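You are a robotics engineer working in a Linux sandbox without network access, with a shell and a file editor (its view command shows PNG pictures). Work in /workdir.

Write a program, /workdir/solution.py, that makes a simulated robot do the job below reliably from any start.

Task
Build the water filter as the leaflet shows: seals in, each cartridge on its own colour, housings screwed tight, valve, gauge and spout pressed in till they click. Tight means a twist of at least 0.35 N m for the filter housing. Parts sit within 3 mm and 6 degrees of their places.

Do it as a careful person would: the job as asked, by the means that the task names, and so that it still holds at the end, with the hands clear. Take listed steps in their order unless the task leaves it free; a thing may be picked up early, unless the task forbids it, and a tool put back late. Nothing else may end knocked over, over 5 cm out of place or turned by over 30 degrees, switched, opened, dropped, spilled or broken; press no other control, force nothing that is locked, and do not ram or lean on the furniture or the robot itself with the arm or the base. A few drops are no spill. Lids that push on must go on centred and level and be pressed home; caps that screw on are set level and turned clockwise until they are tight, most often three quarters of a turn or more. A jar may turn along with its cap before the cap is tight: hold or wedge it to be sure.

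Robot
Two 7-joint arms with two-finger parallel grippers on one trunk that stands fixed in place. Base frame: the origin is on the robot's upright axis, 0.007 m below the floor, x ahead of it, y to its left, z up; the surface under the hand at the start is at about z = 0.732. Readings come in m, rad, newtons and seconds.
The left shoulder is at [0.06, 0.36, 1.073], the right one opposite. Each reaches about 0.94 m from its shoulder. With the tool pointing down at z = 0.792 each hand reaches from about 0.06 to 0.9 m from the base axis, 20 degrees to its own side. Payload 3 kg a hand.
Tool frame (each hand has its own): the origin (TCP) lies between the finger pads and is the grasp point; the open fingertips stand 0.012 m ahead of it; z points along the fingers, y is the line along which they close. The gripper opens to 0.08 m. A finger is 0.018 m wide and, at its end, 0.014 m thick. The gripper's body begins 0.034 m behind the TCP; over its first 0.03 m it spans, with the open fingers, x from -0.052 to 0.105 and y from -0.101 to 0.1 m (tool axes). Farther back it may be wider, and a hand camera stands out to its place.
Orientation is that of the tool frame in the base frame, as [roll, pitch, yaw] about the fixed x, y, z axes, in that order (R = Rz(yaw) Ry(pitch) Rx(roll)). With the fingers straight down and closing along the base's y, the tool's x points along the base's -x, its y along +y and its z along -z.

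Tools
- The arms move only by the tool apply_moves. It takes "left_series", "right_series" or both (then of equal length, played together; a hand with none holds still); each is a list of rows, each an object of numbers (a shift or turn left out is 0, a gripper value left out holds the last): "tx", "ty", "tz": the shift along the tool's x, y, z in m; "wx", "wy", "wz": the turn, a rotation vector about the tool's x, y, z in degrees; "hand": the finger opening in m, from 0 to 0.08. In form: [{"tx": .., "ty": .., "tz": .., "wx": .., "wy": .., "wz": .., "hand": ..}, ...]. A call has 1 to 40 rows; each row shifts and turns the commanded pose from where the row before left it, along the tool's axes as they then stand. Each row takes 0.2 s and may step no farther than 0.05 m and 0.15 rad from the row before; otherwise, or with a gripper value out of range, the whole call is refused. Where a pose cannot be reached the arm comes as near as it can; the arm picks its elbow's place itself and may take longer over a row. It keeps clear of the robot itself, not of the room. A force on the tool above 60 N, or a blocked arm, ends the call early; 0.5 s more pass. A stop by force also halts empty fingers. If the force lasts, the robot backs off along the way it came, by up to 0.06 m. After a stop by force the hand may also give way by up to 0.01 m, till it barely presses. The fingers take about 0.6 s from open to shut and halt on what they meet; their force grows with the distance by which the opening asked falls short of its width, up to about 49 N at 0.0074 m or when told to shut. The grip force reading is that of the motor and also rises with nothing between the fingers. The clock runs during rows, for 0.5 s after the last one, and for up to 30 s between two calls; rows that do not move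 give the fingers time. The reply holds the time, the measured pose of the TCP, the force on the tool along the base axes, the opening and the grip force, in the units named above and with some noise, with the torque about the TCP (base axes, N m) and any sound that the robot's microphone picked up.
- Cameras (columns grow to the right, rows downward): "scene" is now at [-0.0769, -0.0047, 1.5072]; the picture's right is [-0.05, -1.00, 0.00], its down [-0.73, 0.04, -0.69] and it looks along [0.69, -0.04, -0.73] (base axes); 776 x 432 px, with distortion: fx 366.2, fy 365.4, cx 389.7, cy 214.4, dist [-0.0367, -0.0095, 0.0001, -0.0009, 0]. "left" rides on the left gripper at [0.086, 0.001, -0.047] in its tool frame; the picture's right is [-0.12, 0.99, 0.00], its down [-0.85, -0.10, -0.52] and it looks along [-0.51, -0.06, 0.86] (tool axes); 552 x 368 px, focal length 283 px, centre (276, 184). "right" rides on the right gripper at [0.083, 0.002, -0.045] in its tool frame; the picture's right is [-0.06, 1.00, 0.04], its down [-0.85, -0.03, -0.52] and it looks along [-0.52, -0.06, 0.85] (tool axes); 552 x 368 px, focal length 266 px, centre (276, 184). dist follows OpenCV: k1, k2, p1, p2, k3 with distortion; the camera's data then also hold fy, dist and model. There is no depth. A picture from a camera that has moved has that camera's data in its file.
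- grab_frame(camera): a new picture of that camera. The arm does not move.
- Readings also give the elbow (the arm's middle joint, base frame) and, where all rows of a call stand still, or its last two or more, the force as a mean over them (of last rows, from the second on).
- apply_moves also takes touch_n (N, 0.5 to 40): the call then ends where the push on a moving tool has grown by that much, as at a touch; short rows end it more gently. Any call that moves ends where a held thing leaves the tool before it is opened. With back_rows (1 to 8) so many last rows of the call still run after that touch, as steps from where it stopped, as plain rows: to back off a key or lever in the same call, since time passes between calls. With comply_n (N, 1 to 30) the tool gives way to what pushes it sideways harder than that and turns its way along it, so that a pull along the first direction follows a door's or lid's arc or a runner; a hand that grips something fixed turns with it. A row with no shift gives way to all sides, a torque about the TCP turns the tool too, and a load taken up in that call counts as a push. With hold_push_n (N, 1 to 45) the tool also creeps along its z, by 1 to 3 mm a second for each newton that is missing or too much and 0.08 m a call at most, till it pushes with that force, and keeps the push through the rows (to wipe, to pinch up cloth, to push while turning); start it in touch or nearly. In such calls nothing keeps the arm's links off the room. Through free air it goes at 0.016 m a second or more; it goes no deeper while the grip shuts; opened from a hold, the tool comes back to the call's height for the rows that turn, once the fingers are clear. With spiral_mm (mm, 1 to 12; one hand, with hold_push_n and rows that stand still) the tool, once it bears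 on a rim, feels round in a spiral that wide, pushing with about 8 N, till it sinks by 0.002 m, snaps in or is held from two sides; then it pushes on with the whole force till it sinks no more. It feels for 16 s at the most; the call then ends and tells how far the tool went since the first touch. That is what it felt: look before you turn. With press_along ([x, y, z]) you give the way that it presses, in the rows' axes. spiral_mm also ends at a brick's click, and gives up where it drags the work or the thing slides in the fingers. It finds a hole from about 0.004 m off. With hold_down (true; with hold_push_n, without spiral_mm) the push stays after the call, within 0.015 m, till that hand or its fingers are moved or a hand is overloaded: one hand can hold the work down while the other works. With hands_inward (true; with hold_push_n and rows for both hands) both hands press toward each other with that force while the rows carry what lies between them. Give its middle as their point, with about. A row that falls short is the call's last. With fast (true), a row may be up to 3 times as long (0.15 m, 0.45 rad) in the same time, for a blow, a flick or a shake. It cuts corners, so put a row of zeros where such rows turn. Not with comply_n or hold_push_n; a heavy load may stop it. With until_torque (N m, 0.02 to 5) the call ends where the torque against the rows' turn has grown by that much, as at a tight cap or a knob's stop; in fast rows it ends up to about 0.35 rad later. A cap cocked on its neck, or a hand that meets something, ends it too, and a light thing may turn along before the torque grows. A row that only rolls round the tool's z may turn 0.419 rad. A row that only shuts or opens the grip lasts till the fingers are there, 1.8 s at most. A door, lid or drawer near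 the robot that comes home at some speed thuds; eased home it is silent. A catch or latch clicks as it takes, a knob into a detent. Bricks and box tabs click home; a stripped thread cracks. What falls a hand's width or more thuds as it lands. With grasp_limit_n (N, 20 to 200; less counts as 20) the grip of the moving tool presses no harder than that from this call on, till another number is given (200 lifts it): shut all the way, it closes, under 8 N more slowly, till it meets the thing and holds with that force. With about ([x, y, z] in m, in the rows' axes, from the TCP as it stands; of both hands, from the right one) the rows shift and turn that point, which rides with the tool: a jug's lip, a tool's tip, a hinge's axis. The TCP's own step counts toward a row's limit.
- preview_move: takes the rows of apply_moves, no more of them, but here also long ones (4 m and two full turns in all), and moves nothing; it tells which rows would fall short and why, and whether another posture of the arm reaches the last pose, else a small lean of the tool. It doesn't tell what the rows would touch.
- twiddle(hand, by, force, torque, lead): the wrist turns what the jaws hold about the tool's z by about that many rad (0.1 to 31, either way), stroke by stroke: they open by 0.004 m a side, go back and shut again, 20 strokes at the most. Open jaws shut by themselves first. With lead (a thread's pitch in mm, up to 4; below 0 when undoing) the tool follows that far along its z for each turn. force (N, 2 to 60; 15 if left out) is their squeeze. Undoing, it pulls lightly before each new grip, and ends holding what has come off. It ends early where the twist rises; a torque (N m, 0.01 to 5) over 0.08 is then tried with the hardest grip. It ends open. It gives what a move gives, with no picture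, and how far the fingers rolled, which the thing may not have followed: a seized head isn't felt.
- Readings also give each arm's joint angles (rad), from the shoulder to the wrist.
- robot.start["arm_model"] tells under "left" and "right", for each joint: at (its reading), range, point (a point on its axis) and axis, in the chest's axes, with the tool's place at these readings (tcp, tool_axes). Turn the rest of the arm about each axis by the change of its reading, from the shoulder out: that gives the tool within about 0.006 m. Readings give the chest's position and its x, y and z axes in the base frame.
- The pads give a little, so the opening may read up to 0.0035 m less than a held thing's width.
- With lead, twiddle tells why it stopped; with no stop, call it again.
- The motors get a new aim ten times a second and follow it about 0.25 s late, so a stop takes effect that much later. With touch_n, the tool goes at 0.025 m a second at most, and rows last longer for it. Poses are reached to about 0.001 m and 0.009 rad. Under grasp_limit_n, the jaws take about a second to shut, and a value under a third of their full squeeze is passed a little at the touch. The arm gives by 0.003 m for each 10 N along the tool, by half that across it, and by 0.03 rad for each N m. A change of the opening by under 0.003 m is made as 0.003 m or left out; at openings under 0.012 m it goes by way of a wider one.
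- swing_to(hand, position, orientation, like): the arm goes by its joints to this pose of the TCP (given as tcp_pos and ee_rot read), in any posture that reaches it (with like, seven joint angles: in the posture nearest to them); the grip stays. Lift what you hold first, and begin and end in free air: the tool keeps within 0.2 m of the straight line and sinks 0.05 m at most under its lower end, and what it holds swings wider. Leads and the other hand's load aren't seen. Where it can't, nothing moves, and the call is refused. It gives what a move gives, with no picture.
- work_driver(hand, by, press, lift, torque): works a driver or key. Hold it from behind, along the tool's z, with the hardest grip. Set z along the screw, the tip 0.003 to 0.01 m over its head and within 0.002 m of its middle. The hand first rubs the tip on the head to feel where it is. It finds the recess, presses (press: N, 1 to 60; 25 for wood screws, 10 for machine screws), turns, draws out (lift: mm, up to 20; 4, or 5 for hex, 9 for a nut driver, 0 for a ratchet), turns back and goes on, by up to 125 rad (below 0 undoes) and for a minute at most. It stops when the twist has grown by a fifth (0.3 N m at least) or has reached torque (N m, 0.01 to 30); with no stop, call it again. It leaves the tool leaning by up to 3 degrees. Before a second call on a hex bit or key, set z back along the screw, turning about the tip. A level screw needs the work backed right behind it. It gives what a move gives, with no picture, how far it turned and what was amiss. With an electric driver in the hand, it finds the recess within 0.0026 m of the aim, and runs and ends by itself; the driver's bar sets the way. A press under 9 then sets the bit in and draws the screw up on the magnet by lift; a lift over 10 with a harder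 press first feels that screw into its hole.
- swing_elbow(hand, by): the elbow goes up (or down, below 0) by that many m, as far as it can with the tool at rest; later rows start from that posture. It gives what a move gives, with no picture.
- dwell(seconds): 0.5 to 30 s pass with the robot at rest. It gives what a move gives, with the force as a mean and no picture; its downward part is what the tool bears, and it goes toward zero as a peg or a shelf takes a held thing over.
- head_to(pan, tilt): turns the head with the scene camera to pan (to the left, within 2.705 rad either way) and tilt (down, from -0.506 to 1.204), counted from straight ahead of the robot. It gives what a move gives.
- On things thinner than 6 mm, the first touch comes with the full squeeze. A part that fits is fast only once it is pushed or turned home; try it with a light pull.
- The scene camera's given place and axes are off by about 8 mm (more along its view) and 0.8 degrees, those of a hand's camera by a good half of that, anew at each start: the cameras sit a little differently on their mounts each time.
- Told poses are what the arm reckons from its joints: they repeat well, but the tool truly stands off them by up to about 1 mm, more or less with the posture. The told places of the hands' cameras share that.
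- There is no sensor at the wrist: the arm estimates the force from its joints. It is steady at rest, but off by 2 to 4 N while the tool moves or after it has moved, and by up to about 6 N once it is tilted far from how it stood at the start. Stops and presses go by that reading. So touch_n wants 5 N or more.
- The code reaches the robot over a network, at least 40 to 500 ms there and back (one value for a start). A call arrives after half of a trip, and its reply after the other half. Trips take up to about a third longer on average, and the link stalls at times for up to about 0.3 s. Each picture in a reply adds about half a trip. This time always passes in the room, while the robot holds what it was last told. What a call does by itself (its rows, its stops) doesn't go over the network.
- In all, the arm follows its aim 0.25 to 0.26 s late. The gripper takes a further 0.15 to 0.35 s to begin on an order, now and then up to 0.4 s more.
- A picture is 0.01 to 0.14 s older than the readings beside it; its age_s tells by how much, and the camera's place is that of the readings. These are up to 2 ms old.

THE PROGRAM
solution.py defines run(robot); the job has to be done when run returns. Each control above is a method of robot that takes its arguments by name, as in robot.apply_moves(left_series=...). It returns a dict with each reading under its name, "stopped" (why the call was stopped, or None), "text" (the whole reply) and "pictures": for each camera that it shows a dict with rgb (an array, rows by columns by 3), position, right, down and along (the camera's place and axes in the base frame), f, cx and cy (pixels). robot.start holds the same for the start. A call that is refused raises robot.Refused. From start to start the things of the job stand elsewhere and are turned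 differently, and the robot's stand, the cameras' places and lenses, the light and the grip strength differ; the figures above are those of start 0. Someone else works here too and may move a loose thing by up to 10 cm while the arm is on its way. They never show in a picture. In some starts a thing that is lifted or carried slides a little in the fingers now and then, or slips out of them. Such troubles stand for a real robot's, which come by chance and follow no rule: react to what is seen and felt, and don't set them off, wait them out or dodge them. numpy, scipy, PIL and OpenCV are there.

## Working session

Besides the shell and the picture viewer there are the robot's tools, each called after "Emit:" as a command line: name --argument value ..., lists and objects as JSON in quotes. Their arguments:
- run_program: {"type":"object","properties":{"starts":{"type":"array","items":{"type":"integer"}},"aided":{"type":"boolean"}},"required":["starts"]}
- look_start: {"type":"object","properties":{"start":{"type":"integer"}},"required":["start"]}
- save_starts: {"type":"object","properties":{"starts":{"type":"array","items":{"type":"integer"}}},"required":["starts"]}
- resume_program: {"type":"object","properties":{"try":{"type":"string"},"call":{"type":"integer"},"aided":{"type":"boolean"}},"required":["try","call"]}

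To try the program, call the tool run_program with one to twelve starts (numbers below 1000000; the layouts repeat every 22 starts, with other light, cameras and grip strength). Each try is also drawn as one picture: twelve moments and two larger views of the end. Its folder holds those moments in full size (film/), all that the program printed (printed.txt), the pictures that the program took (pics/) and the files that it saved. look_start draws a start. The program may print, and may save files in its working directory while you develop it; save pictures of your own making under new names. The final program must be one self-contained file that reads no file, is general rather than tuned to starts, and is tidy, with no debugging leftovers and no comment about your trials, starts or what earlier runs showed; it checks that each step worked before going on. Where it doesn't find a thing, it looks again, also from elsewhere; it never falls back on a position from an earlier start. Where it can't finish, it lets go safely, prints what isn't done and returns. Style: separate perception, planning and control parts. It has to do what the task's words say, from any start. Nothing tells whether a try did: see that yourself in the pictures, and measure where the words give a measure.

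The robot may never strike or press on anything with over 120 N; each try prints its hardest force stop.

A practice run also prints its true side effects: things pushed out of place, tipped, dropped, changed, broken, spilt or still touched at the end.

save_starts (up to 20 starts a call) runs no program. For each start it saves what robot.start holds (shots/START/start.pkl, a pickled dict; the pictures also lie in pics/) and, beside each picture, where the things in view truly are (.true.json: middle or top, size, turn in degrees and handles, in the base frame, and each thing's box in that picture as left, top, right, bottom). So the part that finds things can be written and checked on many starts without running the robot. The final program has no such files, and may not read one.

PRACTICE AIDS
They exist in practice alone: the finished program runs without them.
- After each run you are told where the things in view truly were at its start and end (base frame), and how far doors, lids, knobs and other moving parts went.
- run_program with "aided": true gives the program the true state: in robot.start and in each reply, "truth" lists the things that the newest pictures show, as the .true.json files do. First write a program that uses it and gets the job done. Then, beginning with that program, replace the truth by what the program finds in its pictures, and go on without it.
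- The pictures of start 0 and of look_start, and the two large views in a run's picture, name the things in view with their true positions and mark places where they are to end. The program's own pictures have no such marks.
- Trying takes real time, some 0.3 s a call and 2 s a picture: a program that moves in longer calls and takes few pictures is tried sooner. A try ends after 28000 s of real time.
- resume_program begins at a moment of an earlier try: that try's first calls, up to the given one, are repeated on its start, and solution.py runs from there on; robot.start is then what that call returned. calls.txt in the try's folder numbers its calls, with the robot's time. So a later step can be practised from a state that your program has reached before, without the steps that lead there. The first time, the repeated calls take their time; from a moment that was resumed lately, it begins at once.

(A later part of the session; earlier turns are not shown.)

View /workdir/dev/a.png

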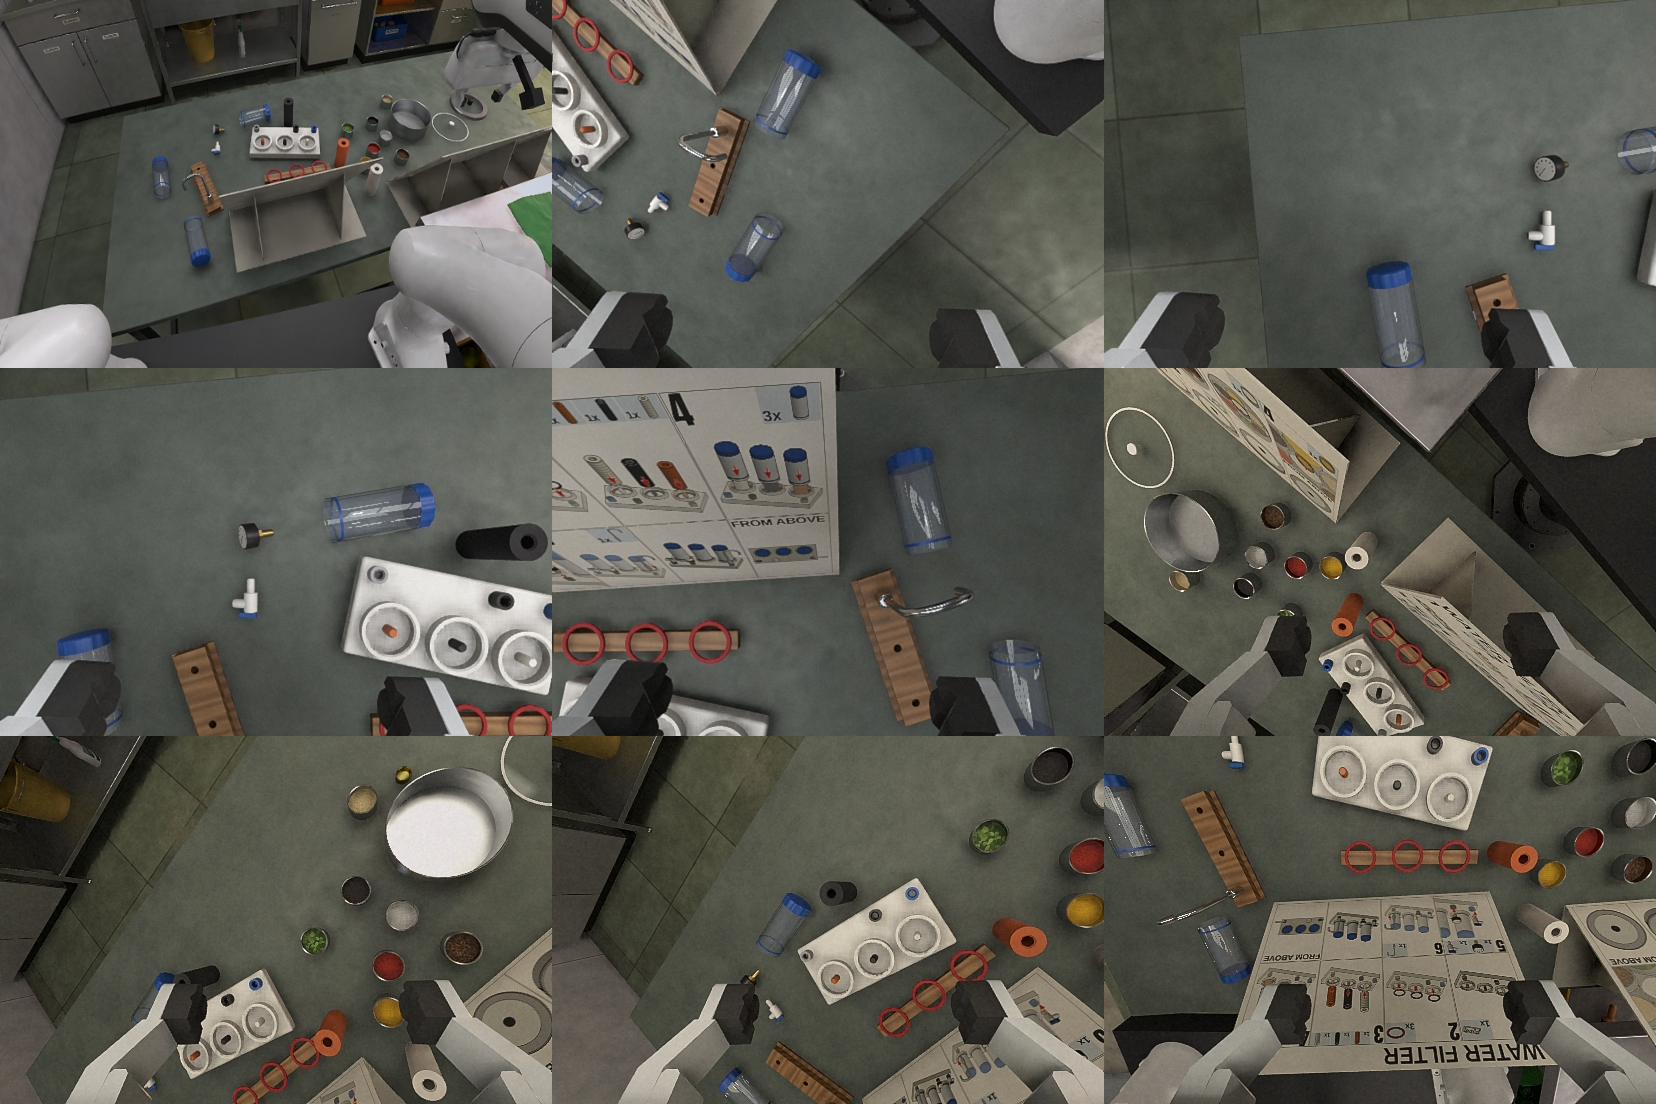

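View /workdir/dev/b.png

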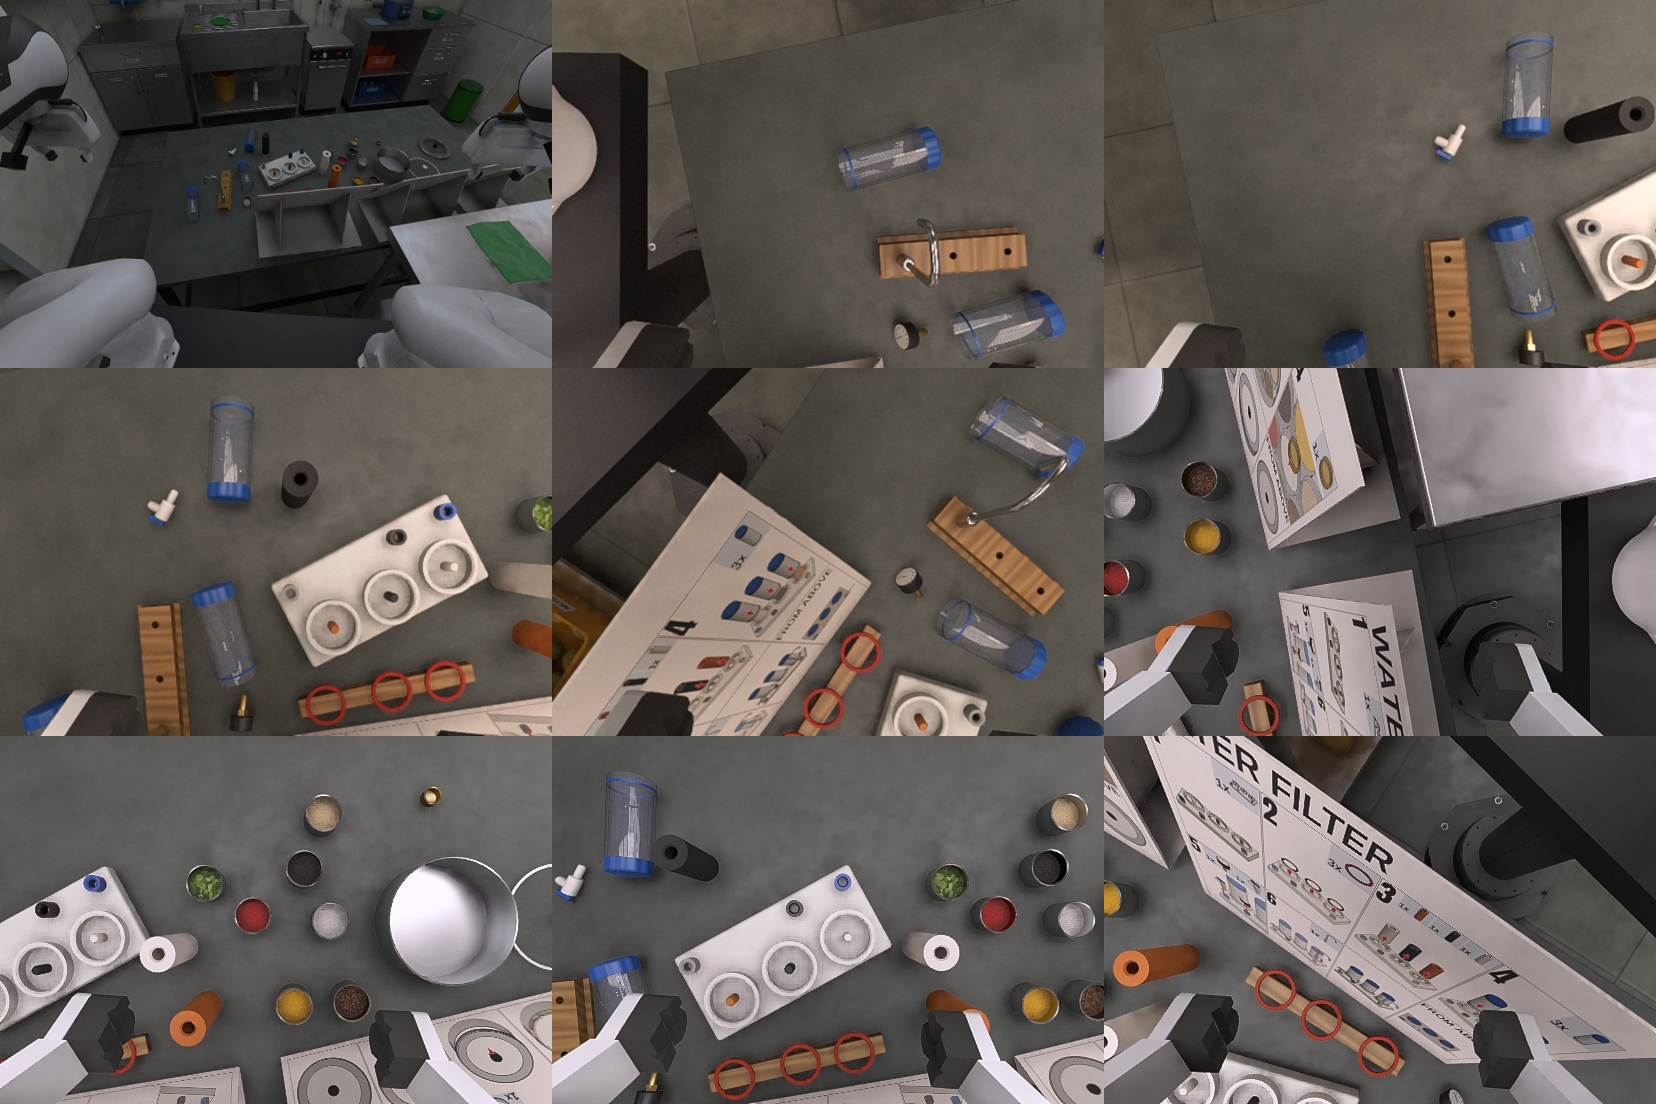

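Emit:
run_program --starts '[0,1,2,3,4,5,6,8,9,10]' --aided true

```text
start 0: the program ran to its end; ended at 53 s after 26 calls; force stops 0; side effects: none; picture: runs/017_start0/film.png
truly, at the start (base frame, m): filter base middle [0.551, 0.109, 0.757], turned 156.0 degrees; red seal middle [0.815, 0.125, 0.748], turned 16.0 degrees; white sediment cartridge middle [0.809, 0.287, 0.782], turned -25.0 degrees; red seal middle [0.828, 0.041, 0.748], turned -172.0 degrees; black carbon cartridge middle [0.565, 0.253, 0.782], turned -127.0 degrees; red seal middle [0.839, -0.046, 0.748], turned 169.0 degrees; orange mineral cartridge middle [0.701, 0.247, 0.782], turned 111.0 degrees; filter housing middle [0.576, -0.221, 0.761], turned -19.0 degrees; filter housing middle [0.695, -0.127, 0.761], turned 43.0 degrees; filter housing middle [0.781, -0.416, 0.761], turned 54.0 degrees; inlet valve middle [0.682, -0.309, 0.74], turned -130.0 degrees; pressure gauge middle [0.496, -0.075, 0.745], turned 140.0 degrees; swan neck spout middle [0.788, -0.295, 0.815], turned -107.0 degrees; fittings block middle [0.729, -0.245, 0.743], turned -107.0 degrees; cardamom cup middle [0.647, 0.375, 0.749], turned 15.0 degrees
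truly, at the end (base frame, m): filter base middle [0.551, 0.109, 0.757], turned 156.0 degrees; red seal middle [0.815, 0.125, 0.748], turned 16.0 degrees; white sediment cartridge middle [0.809, 0.287, 0.782], turned -25.0 degrees; red seal middle [0.828, 0.041, 0.748], turned -172.0 degrees; black carbon cartridge middle [0.565, 0.253, 0.782], turned -127.0 degrees; red seal middle [0.839, -0.046, 0.748], turned 169.0 degrees; orange mineral cartridge middle [0.701, 0.247, 0.782], turned 111.0 degrees; filter housing middle [0.576, -0.221, 0.761], turned -19.0 degrees; filter housing middle [0.695, -0.127, 0.761], turned 43.0 degrees; filter housing middle [0.781, -0.416, 0.761], turned 54.0 degrees; inlet valve middle [0.682, -0.309, 0.74], turned -130.0 degrees; pressure gauge middle [0.496, -0.075, 0.745], turned 140.0 degrees; swan neck spout middle [0.788, -0.295, 0.815], turned -107.0 degrees
real 33 sim 53.1

start 1: the program ran to its end; ended at 30 s after 23 calls; force stops 0; side effects: none; picture: runs/017_start1/film.png
truly, at the start (base frame, m): filter base middle [0.54, 0.081, 0.742], turned 6.0 degrees; red seal middle [0.793, 0.174, 0.733], turned -174.0 degrees; white sediment cartridge middle [0.666, 0.291, 0.767], turned 157.0 degrees; red seal middle [0.78, 0.096, 0.733], turned 172.0 degrees; black carbon cartridge middle [0.724, 0.341, 0.767], turned -125.0 degrees; red seal middle [0.77, 0.002, 0.733], turned 179.0 degrees; orange mineral cartridge middle [0.735, -0.067, 0.767], turned 159.0 degrees; filter housing middle [0.48, -0.106, 0.745], turned 98.0 degrees; filter housing middle [0.44, -0.195, 0.745], turned 81.0 degrees; filter housing middle [0.433, 0.264, 0.781], turned -160.0 degrees; inlet valve middle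 [0.604, -0.244, 0.724], turned 98.0 degrees; pressure gauge middle [0.845, -0.183, 0.729], turned 101.0 degrees; swan neck spout middle [0.744, -0.262, 0.799], turned -109.0 degrees; cardamom cup middle [0.594, 0.433, 0.734], turned -30.0 degrees; fittings block middle [0.688, -0.211, 0.728], turned -109.0 degrees; chilli cup middle [0.716, 0.429, 0.734], turned -30.0 degrees
truly, at the end (base frame, m): filter base middle [0.54, 0.081, 0.742], turned 6.0 degrees; red seal middle [0.793, 0.174, 0.733], turned -174.0 degrees; white sediment cartridge middle [0.666, 0.291, 0.767], turned 157.0 degrees; red seal middle [0.78, 0.096, 0.733], turned 172.0 degrees; black carbon cartridge middle [0.724, 0.341, 0.767], turned -125.0 degrees; red seal middle [0.77, 0.002, 0.733], turned 179.0 degrees; orange mineral cartridge middle [0.735, -0.067, 0.767], turned 159.0 degrees; filter housing middle [0.48, -0.106, 0.745], turned 98.0 degrees; filter housing middle [0.44, -0.195, 0.745], turned 81.0 degrees; filter housing middle [0.433, 0.264, 0.781], turned -160.0 degrees; inlet valve middle [0.604, -0.244, 0.724], turned 98.0 degrees; pressure gauge middle [0.845, -0.183, 0.729], turned 101.0 degrees; swan neck spout middle [0.744, -0.262, 0.799], turned -109.0 degrees
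real 22 sim 30.4

start 2: the program ran to its end; ended at 40 s after 23 calls; force stops 0; side effects: none; picture: runs/017_start2/film.png
truly, at the start (base frame, m): filter base middle [0.569, 0.208, 0.759], turned -119.0 degrees; red seal middle [0.791, 0.283, 0.75], turned 154.0 degrees; white sediment cartridge middle [0.55, 0.43, 0.784], turned -177.0 degrees; red seal middle [0.766, 0.195, 0.75], turned -4.0 degrees; black carbon cartridge middle [0.724, 0.386, 0.784], turned -147.0 degrees; red seal middle [0.747, 0.113, 0.75], turned -21.0 degrees; orange mineral cartridge middle [0.809, 0.368, 0.784], turned -50.0 degrees; filter housing middle [0.48, 0.008, 0.762], turned -79.0 degrees; filter housing middle [0.544, -0.178, 0.762], turned 3.0 degrees; filter housing middle [0.758, -0.184, 0.762], turned 58.0 degrees; inlet valve middle [0.754, -0.06, 0.744], turned 69.0 degrees; pressure gauge middle [0.753, 0.016, 0.747], turned 33.0 degrees; swan neck spout middle [0.825, -0.148, 0.817], turned -97.0 degrees; fittings block middle [0.759, -0.109, 0.745], turned -97.0 degrees; cardamom cup middle [0.636, 0.513, 0.751], turned 12.0 degrees
truly, at the end (base frame, m): filter base middle [0.569, 0.208, 0.759], turned -119.0 degrees; red seal middle [0.791, 0.283, 0.75], turned 154.0 degrees; white sediment cartridge middle [0.55, 0.43, 0.784], turned -177.0 degrees; red seal middle [0.766, 0.195, 0.75], turned -4.0 degrees; black carbon cartridge middle [0.724, 0.386, 0.784], turned -147.0 degrees; red seal middle [0.747, 0.113, 0.75], turned -21.0 degrees; orange mineral cartridge middle [0.809, 0.368, 0.784], turned -50.0 degrees; filter housing middle [0.48, 0.008, 0.762], turned -79.0 degrees; filter housing middle [0.544, -0.178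, 0.762], turned 3.0 degrees; filter housing middle [0.758, -0.184, 0.762], turned 58.0 degrees; inlet valve middle [0.754, -0.06, 0.744], turned 69.0 degrees; pressure gauge middle [0.753, 0.016, 0.747], turned 33.0 degrees; swan neck spout middle [0.825, -0.148, 0.817], turned -97.0 degrees
real 27 sim 39.6

start 3: the program ran to its end; ended at 49 s after 25 calls; force stops 0; side effects: none; picture: runs/017_start3/film.png
truly, at the start (base frame, m): filter base middle [0.525, -0.204, 0.757], turned 174.0 degrees; red seal middle [0.806, -0.085, 0.748], turned -17.0 degrees; white sediment cartridge middle [0.71, 0.026, 0.782], turned -141.0 degrees; red seal middle [0.78, -0.167, 0.748], turned -17.0 degrees; black carbon cartridge middle [0.85, -0.011, 0.782], turned 67.0 degrees; red seal middle [0.755, -0.249, 0.748], turned -17.0 degrees; orange mineral cartridge middle [0.607, -0.323, 0.782], turned -133.0 degrees; filter housing middle [0.64, -0.001, 0.796], turned 147.0 degrees; filter housing middle [0.797, -0.525, 0.76], turned -29.0 degrees; filter housing middle [0.725, -0.386, 0.76], turned -130.0 degrees; inlet valve middle [0.61, -0.561, 0.74], turned -94.0 degrees; pressure gauge middle [0.457, -0.363, 0.745], turned -2.0 degrees; swan neck spout middle [0.694, -0.532, 0.815], turned -113.0 degrees; fittings block middle [0.641, -0.477, 0.743], turned -113.0 degrees; cardamom cup middle [0.708, 0.108, 0.749], turned -34.0 degrees; chilli cup middle [0.782, 0.116, 0.749], turned -66.0 degrees
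truly, at the end (base frame, m): filter base middle [0.525, -0.204, 0.757], turned 174.0 degrees; red seal middle [0.806, -0.085, 0.748], turned -17.0 degrees; white sediment cartridge middle [0.71, 0.026, 0.782], turned -141.0 degrees; red seal middle [0.78, -0.167, 0.748], turned -17.0 degrees; black carbon cartridge middle [0.85, -0.011, 0.782], turned 67.0 degrees; red seal middle [0.755, -0.249, 0.748], turned -17.0 degrees; orange mineral cartridge middle [0.607, -0.323, 0.782], turned -133.0 degrees; filter housing middle [0.64, -0.001, 0.796], turned 147.0 degrees; filter housing middle [0.797, -0.525, 0.76], turned -29.0 degrees; filter housing middle [0.725, -0.386, 0.76], turned -130.0 degrees; inlet valve middle [0.61, -0.561, 0.74], turned -94.0 degrees; pressure gauge middle [0.457, -0.363, 0.745], turned -2.0 degrees; swan neck spout middle [0.694, -0.532, 0.815], turned -113.0 degrees
real 32 sim 49.2

start 4: the program ran to its end; ended at 40 s after 23 calls; force stops 0; side effects: none; picture: runs/017_start4/film.png
truly, at the start (base frame, m): filter base middle [0.664, -0.159, 0.756], turned -89.0 degrees; red seal middle [0.827, -0.073, 0.747], turned -168.0 degrees; white sediment cartridge middle [0.817, 0.044, 0.781], turned 112.0 degrees; red seal middle [0.815, -0.159, 0.747], turned -1.0 degrees; black carbon cartridge middle [0.721, 0.055, 0.781], turned 33.0 degrees; red seal middle [0.811, -0.243, 0.747], turned 10.0 degrees; orange mineral cartridge middle [0.542, -0.037, 0.781], turned 24.0 degrees; filter housing middle [0.463, -0.413, 0.76], turned -4.0 degrees; filter housing middle [0.762, -0.369, 0.76], turned -107.0 degrees; filter housing middle [0.571, -0.337, 0.76], turned 44.0 degrees; inlet valve middle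 [0.687, -0.449, 0.739], turned -97.0 degrees; pressure gauge middle [0.509, -0.525, 0.749], turned -114.0 degrees; swan neck spout middle [0.778, -0.575, 0.814], turned -103.0 degrees; cardamom cup middle [0.699, 0.193, 0.748], turned 38.0 degrees
truly, at the end (base frame, m): filter base middle [0.664, -0.159, 0.756], turned -89.0 degrees; red seal middle [0.827, -0.073, 0.747], turned -168.0 degrees; white sediment cartridge middle [0.817, 0.044, 0.781], turned 112.0 degrees; red seal middle [0.815, -0.159, 0.747], turned -1.0 degrees; black carbon cartridge middle [0.721, 0.055, 0.781], turned 33.0 degrees; red seal middle [0.811, -0.243, 0.747], turned 10.0 degrees; orange mineral cartridge middle [0.542, -0.037, 0.781], turned 24.0 degrees; filter housing middle [0.463, -0.413, 0.76], turned -4.0 degrees; filter housing middle [0.762, -0.369, 0.76], turned -107.0 degrees; filter housing middle [0.571, -0.337, 0.76], turned 44.0 degrees; inlet valve middle [0.687, -0.449, 0.739], turned -97.0 degrees; pressure gauge middle [0.509, -0.525, 0.749], turned -114.0 degrees; swan neck spout middle [0.778, -0.575, 0.814], turned -103.0 degrees
real 27 sim 39.5

start 5: the program ran to its end; ended at 48 s after 27 calls; force stops 0; side effects: none; picture: runs/017_start5/film.png
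truly, at the start (base frame, m): filter base middle [0.561, 0.062, 0.756], turned -170.0 degrees; red seal middle [0.737, 0.137, 0.747], turned 30.0 degrees; white sediment cartridge middle [0.781, 0.202, 0.781], turned -83.0 degrees; red seal middle [0.779, 0.064, 0.747], turned -174.0 degrees; black carbon cartridge middle [0.59, 0.217, 0.781], turned 123.0 degrees; red seal middle [0.807, -0.014, 0.747], turned -158.0 degrees; orange mineral cartridge middle [0.712, 0.229, 0.781], turned -135.0 degrees; filter housing middle [0.492, -0.086, 0.76], turned 124.0 degrees; filter housing middle [0.627, -0.221, 0.76], turned 88.0 degrees; filter housing middle [0.841, -0.171, 0.76], turned -164.0 degrees; inlet valve middle [0.766, -0.407, 0.739], turned 27.0 degrees; pressure gauge middle [0.675, -0.111, 0.744], turned 132.0 degrees; swan neck spout middle [0.838, -0.325, 0.814], turned -81.0 degrees; cardamom cup middle [0.546, 0.31, 0.748], turned -23.0 degrees; chilli cup middle [0.687, 0.339, 0.748], turned -29.0 degrees; mustard seed cup middle [0.573, 0.419, 0.748], turned -103.0 degrees
truly, at the end (base frame, m): filter base middle [0.561, 0.062, 0.756], turned -170.0 degrees; red seal middle [0.737, 0.137, 0.747], turned 30.0 degrees; white sediment cartridge middle [0.781, 0.202, 0.781], turned -83.0 degrees; red seal middle [0.779, 0.064, 0.747], turned -174.0 degrees; black carbon cartridge middle [0.59, 0.217, 0.781], turned 123.0 degrees; red seal middle [0.807, -0.014, 0.747], turned -158.0 degrees; orange mineral cartridge middle [0.712, 0.229, 0.781], turned -135.0 degrees; filter housing middle [0.492, -0.086, 0.76], turned 124.0 degrees; filter housing middle [0.627, -0.221, 0.76], turned 88.0 degrees; filter housing middle [0.841, -0.171, 0.76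], turned -164.0 degrees; inlet valve middle [0.766, -0.407, 0.739], turned 27.0 degrees; pressure gauge middle [0.675, -0.111, 0.744], turned 132.0 degrees; swan neck spout middle [0.838, -0.325, 0.814], turned -81.0 degrees
real 33 sim 48.1

start 6: the program ran to its end; ended at 41 s after 25 calls; force stops 0; side effects: none; picture: runs/017_start6/film.png
truly, at the start (base frame, m): filter base middle [0.626, -0.111, 0.743], turned -108.0 degrees; red seal middle [0.776, -0.044, 0.734], turned -35.0 degrees; white sediment cartridge middle [0.697, 0.056, 0.768], turned 111.0 degrees; red seal middle [0.747, -0.122, 0.734], turned -28.0 degrees; black carbon cartridge middle [0.44, 0.007, 0.768], turned -37.0 degrees; red seal middle [0.716, -0.204, 0.734], turned 145.0 degrees; orange mineral cartridge middle [0.554, 0.138, 0.768], turned -153.0 degrees; filter housing middle [0.393, -0.31, 0.746], turned -90.0 degrees; filter housing middle [0.455, -0.171, 0.746], turned 5.0 degrees; filter housing middle [0.583, -0.555, 0.746], turned -104.0 degrees; inlet valve middle [0.658, -0.32, 0.726], turned -95.0 degrees; pressure gauge middle [0.562, -0.318, 0.731], turned -73.0 degrees; swan neck spout middle [0.745, -0.441, 0.801], turned -94.0 degrees; cardamom cup middle [0.673, 0.175, 0.735], turned -42.0 degrees; fittings block middle [0.677, -0.406, 0.729], turned -94.0 degrees; seal rest middle [0.744, -0.126, 0.725], turned -112.0 degrees
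truly, at the end (base frame, m): filter base middle [0.626, -0.111, 0.743], turned -108.0 degrees; red seal middle [0.776, -0.044, 0.734], turned -35.0 degrees; white sediment cartridge middle [0.697, 0.056, 0.768], turned 111.0 degrees; red seal middle [0.747, -0.122, 0.734], turned -28.0 degrees; black carbon cartridge middle [0.44, 0.007, 0.768], turned -37.0 degrees; red seal middle [0.716, -0.204, 0.734], turned 145.0 degrees; orange mineral cartridge middle [0.554, 0.138, 0.768], turned -153.0 degrees; filter housing middle [0.393, -0.31, 0.746], turned -90.0 degrees; filter housing middle [0.455, -0.171, 0.746], turned 5.0 degrees; filter housing middle [0.583, -0.555, 0.746], turned -104.0 degrees; inlet valve middle [0.658, -0.32, 0.726], turned -95.0 degrees; pressure gauge middle [0.562, -0.318, 0.731], turned -73.0 degrees; swan neck spout middle [0.745, -0.441, 0.801], turned -94.0 degrees
real 28 sim 40.7

start 8: the program ran to its end; ended at 38 s after 24 calls; force stops 0; side effects: none; picture: runs/017_start8/film.png
truly, at the start (base frame, m): filter base middle [0.721, -0.171, 0.756], turned 88.0 degrees; red seal middle [0.615, -0.236, 0.747], turned -155.0 degrees; white sediment cartridge middle [0.875, -0.104, 0.781], turned -63.0 degrees; red seal middle [0.582, -0.152, 0.747], turned -7.0 degrees; black carbon cartridge middle [0.928, -0.347, 0.781], turned 39.0 degrees; red seal middle [0.557, -0.063, 0.747], turned 177.0 degrees; orange mineral cartridge middle [0.586, -0.333, 0.781], turned 5.0 degrees; filter housing middle [0.786, 0.037, 0.759], turned 97.0 degrees; filter housing middle [0.688, 0.281, 0.759], turned -58.0 degrees; filter housing middle [0.42, 0.146, 0.759], turned -94.0 degrees; inlet valve middle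 [0.635, 0.067, 0.739], turned -72.0 degrees; pressure gauge middle [0.503, 0.24, 0.744], turned -105.0 degrees; swan neck spout middle [0.577, 0.154, 0.814], turned 102.0 degrees; leaflet middle [0.42, -0.178, 0.864], turned 95.0 degrees; fittings block middle [0.651, 0.138, 0.742], turned 102.0 degrees; turmeric cup middle [0.575, -0.428, 0.748], turned 14.0 degrees
truly, at the end (base frame, m): filter base middle [0.721, -0.171, 0.756], turned 88.0 degrees; red seal middle [0.615, -0.236, 0.747], turned -155.0 degrees; white sediment cartridge middle [0.875, -0.104, 0.781], turned -63.0 degrees; red seal middle [0.582, -0.152, 0.747], turned -7.0 degrees; black carbon cartridge middle [0.928, -0.347, 0.781], turned 39.0 degrees; red seal middle [0.557, -0.063, 0.747], turned 177.0 degrees; orange mineral cartridge middle [0.586, -0.333, 0.781], turned 5.0 degrees; filter housing middle [0.786, 0.037, 0.759], turned 97.0 degrees; filter housing middle [0.688, 0.281, 0.759], turned -58.0 degrees; filter housing middle [0.42, 0.146, 0.759], turned -94.0 degrees; inlet valve middle [0.635, 0.067, 0.739], turned -72.0 degrees; pressure gauge middle [0.503, 0.24, 0.744], turned -105.0 degrees; swan neck spout middle [0.577, 0.154, 0.814], turned 102.0 degrees; leaflet middle [0.425, -0.701, 0.864], turned 89.0 degrees
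real 27 sim 38.1

start 9: the program ran to its end; ended at 46 s after 26 calls; force stops 0; side effects: none; picture: runs/017_start9/film.png
truly, at the start (base frame, m): filter base middle [0.715, -0.171, 0.757], turned 97.0 degrees; red seal middle [0.572, -0.238, 0.748], turned -23.0 degrees; white sediment cartridge middle [0.861, -0.27, 0.782], turned 172.0 degrees; red seal middle [0.585, -0.15, 0.748], turned -170.0 degrees; black carbon cartridge middle [0.781, -0.402, 0.782], turned 16.0 degrees; red seal middle [0.585, -0.065, 0.748], turned 6.0 degrees; orange mineral cartridge middle [0.571, -0.344, 0.782], turned 117.0 degrees; filter housing middle [0.812, 0.123, 0.76], turned 159.0 degrees; filter housing middle [0.573, 0.03, 0.76], turned 124.0 degrees; filter housing middle [0.682, 0.316, 0.76], turned -131.0 degrees; inlet valve middle [0.415, 0.135, 0.739], turned 19.0 degrees; pressure gauge middle [0.669, 0.057, 0.744], turned 101.0 degrees; swan neck spout middle [0.493, 0.165, 0.814], turned 93.0 degrees; fittings block middle [0.564, 0.137, 0.743], turned 93.0 degrees; leaflet middle [0.389, -0.16, 0.864], turned 90.0 degrees; seal rest middle [0.581, -0.154, 0.739], turned 85.0 degrees
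truly, at the end (base frame, m): filter base middle [0.715, -0.171, 0.757], turned 97.0 degrees; red seal middle [0.572, -0.238, 0.748], turned -23.0 degrees; white sediment cartridge middle [0.861, -0.27, 0.782], turned 172.0 degrees; red seal middle [0.585, -0.15, 0.748], turned -170.0 degrees; black carbon cartridge middle [0.781, -0.402, 0.782], turned 16.0 degrees; red seal middle [0.585, -0.065, 0.748], turned 6.0 degrees; orange mineral cartridge middle [0.571, -0.344, 0.782], turned 117.0 degrees; filter housing middle [0.812, 0.123, 0.76], turned 159.0 degrees; filter housing middle [0.573, 0.03, 0.76], turned 124.0 degrees; filter housing middle [0.682, 0.316, 0.76], turned -131.0 degrees; inlet valve middle [0.415, 0.135, 0.739], turned 19.0 degrees; pressure gauge middle [0.669, 0.057, 0.744], turned 101.0 degrees; swan neck spout middle [0.493, 0.165, 0.814], turned 93.0 degrees; leaflet middle [0.389, -0.721, 0.864], turned 93.0 degrees
real 31 sim 45.6

start 10: the program ran to its end; ended at 38 s after 23 calls; force stops 0; side effects: none; picture: runs/017_start10/film.png
truly, at the start (base frame, m): filter base middle [0.588, 0.013, 0.742], turned -14.0 degrees; red seal middle [0.77, 0.212, 0.733], turned -155.0 degrees; white sediment cartridge middle [0.536, 0.223, 0.767], turned 165.0 degrees; red seal middle [0.773, 0.124, 0.733], turned -152.0 degrees; black carbon cartridge middle [0.858, -0.146, 0.767], turned 41.0 degrees; red seal middle [0.786, 0.039, 0.733], turned -11.0 degrees; orange mineral cartridge middle [0.7, 0.267, 0.767], turned 149.0 degrees; filter housing middle [0.776, -0.13, 0.746], turned -9.0 degrees; filter housing middle [0.949, -0.208, 0.746], turned -105.0 degrees; filter housing middle [0.697, 0.155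, 0.781], turned 175.0 degrees; inlet valve middle [0.715, -0.235, 0.725], turned 165.0 degrees; pressure gauge middle [0.65, -0.158, 0.734], turned -25.0 degrees; swan neck spout middle [0.834, -0.305, 0.8], turned -74.0 degrees; cardamom cup middle [0.619, 0.353, 0.734], turned 11.0 degrees; dried ginger cup middle [0.54, 0.469, 0.734], turned 172.0 degrees; mustard seed cup middle [0.64, 0.432, 0.734], turned -87.0 degrees
truly, at the end (base frame, m): filter base middle [0.588, 0.013, 0.742], turned -14.0 degrees; red seal middle [0.77, 0.212, 0.733], turned -155.0 degrees; white sediment cartridge middle [0.536, 0.223, 0.767], turned 165.0 degrees; red seal middle [0.773, 0.124, 0.733], turned -152.0 degrees; black carbon cartridge middle [0.858, -0.146, 0.767], turned 41.0 degrees; red seal middle [0.786, 0.039, 0.733], turned -11.0 degrees; orange mineral cartridge middle [0.7, 0.267, 0.767], turned 149.0 degrees; filter housing middle [0.776, -0.13, 0.746], turned -9.0 degrees; filter housing middle [0.949, -0.208, 0.746], turned -105.0 degrees; filter housing middle [0.697, 0.155, 0.781], turned 175.0 degrees; inlet valve middle [0.715, -0.235, 0.725], turned 165.0 degrees; pressure gauge middle [0.65, -0.158, 0.734], turned -25.0 degrees; swan neck spout middle [0.834, -0.305, 0.8], turned -74.0 degrees
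real 26 sim 37.8
```

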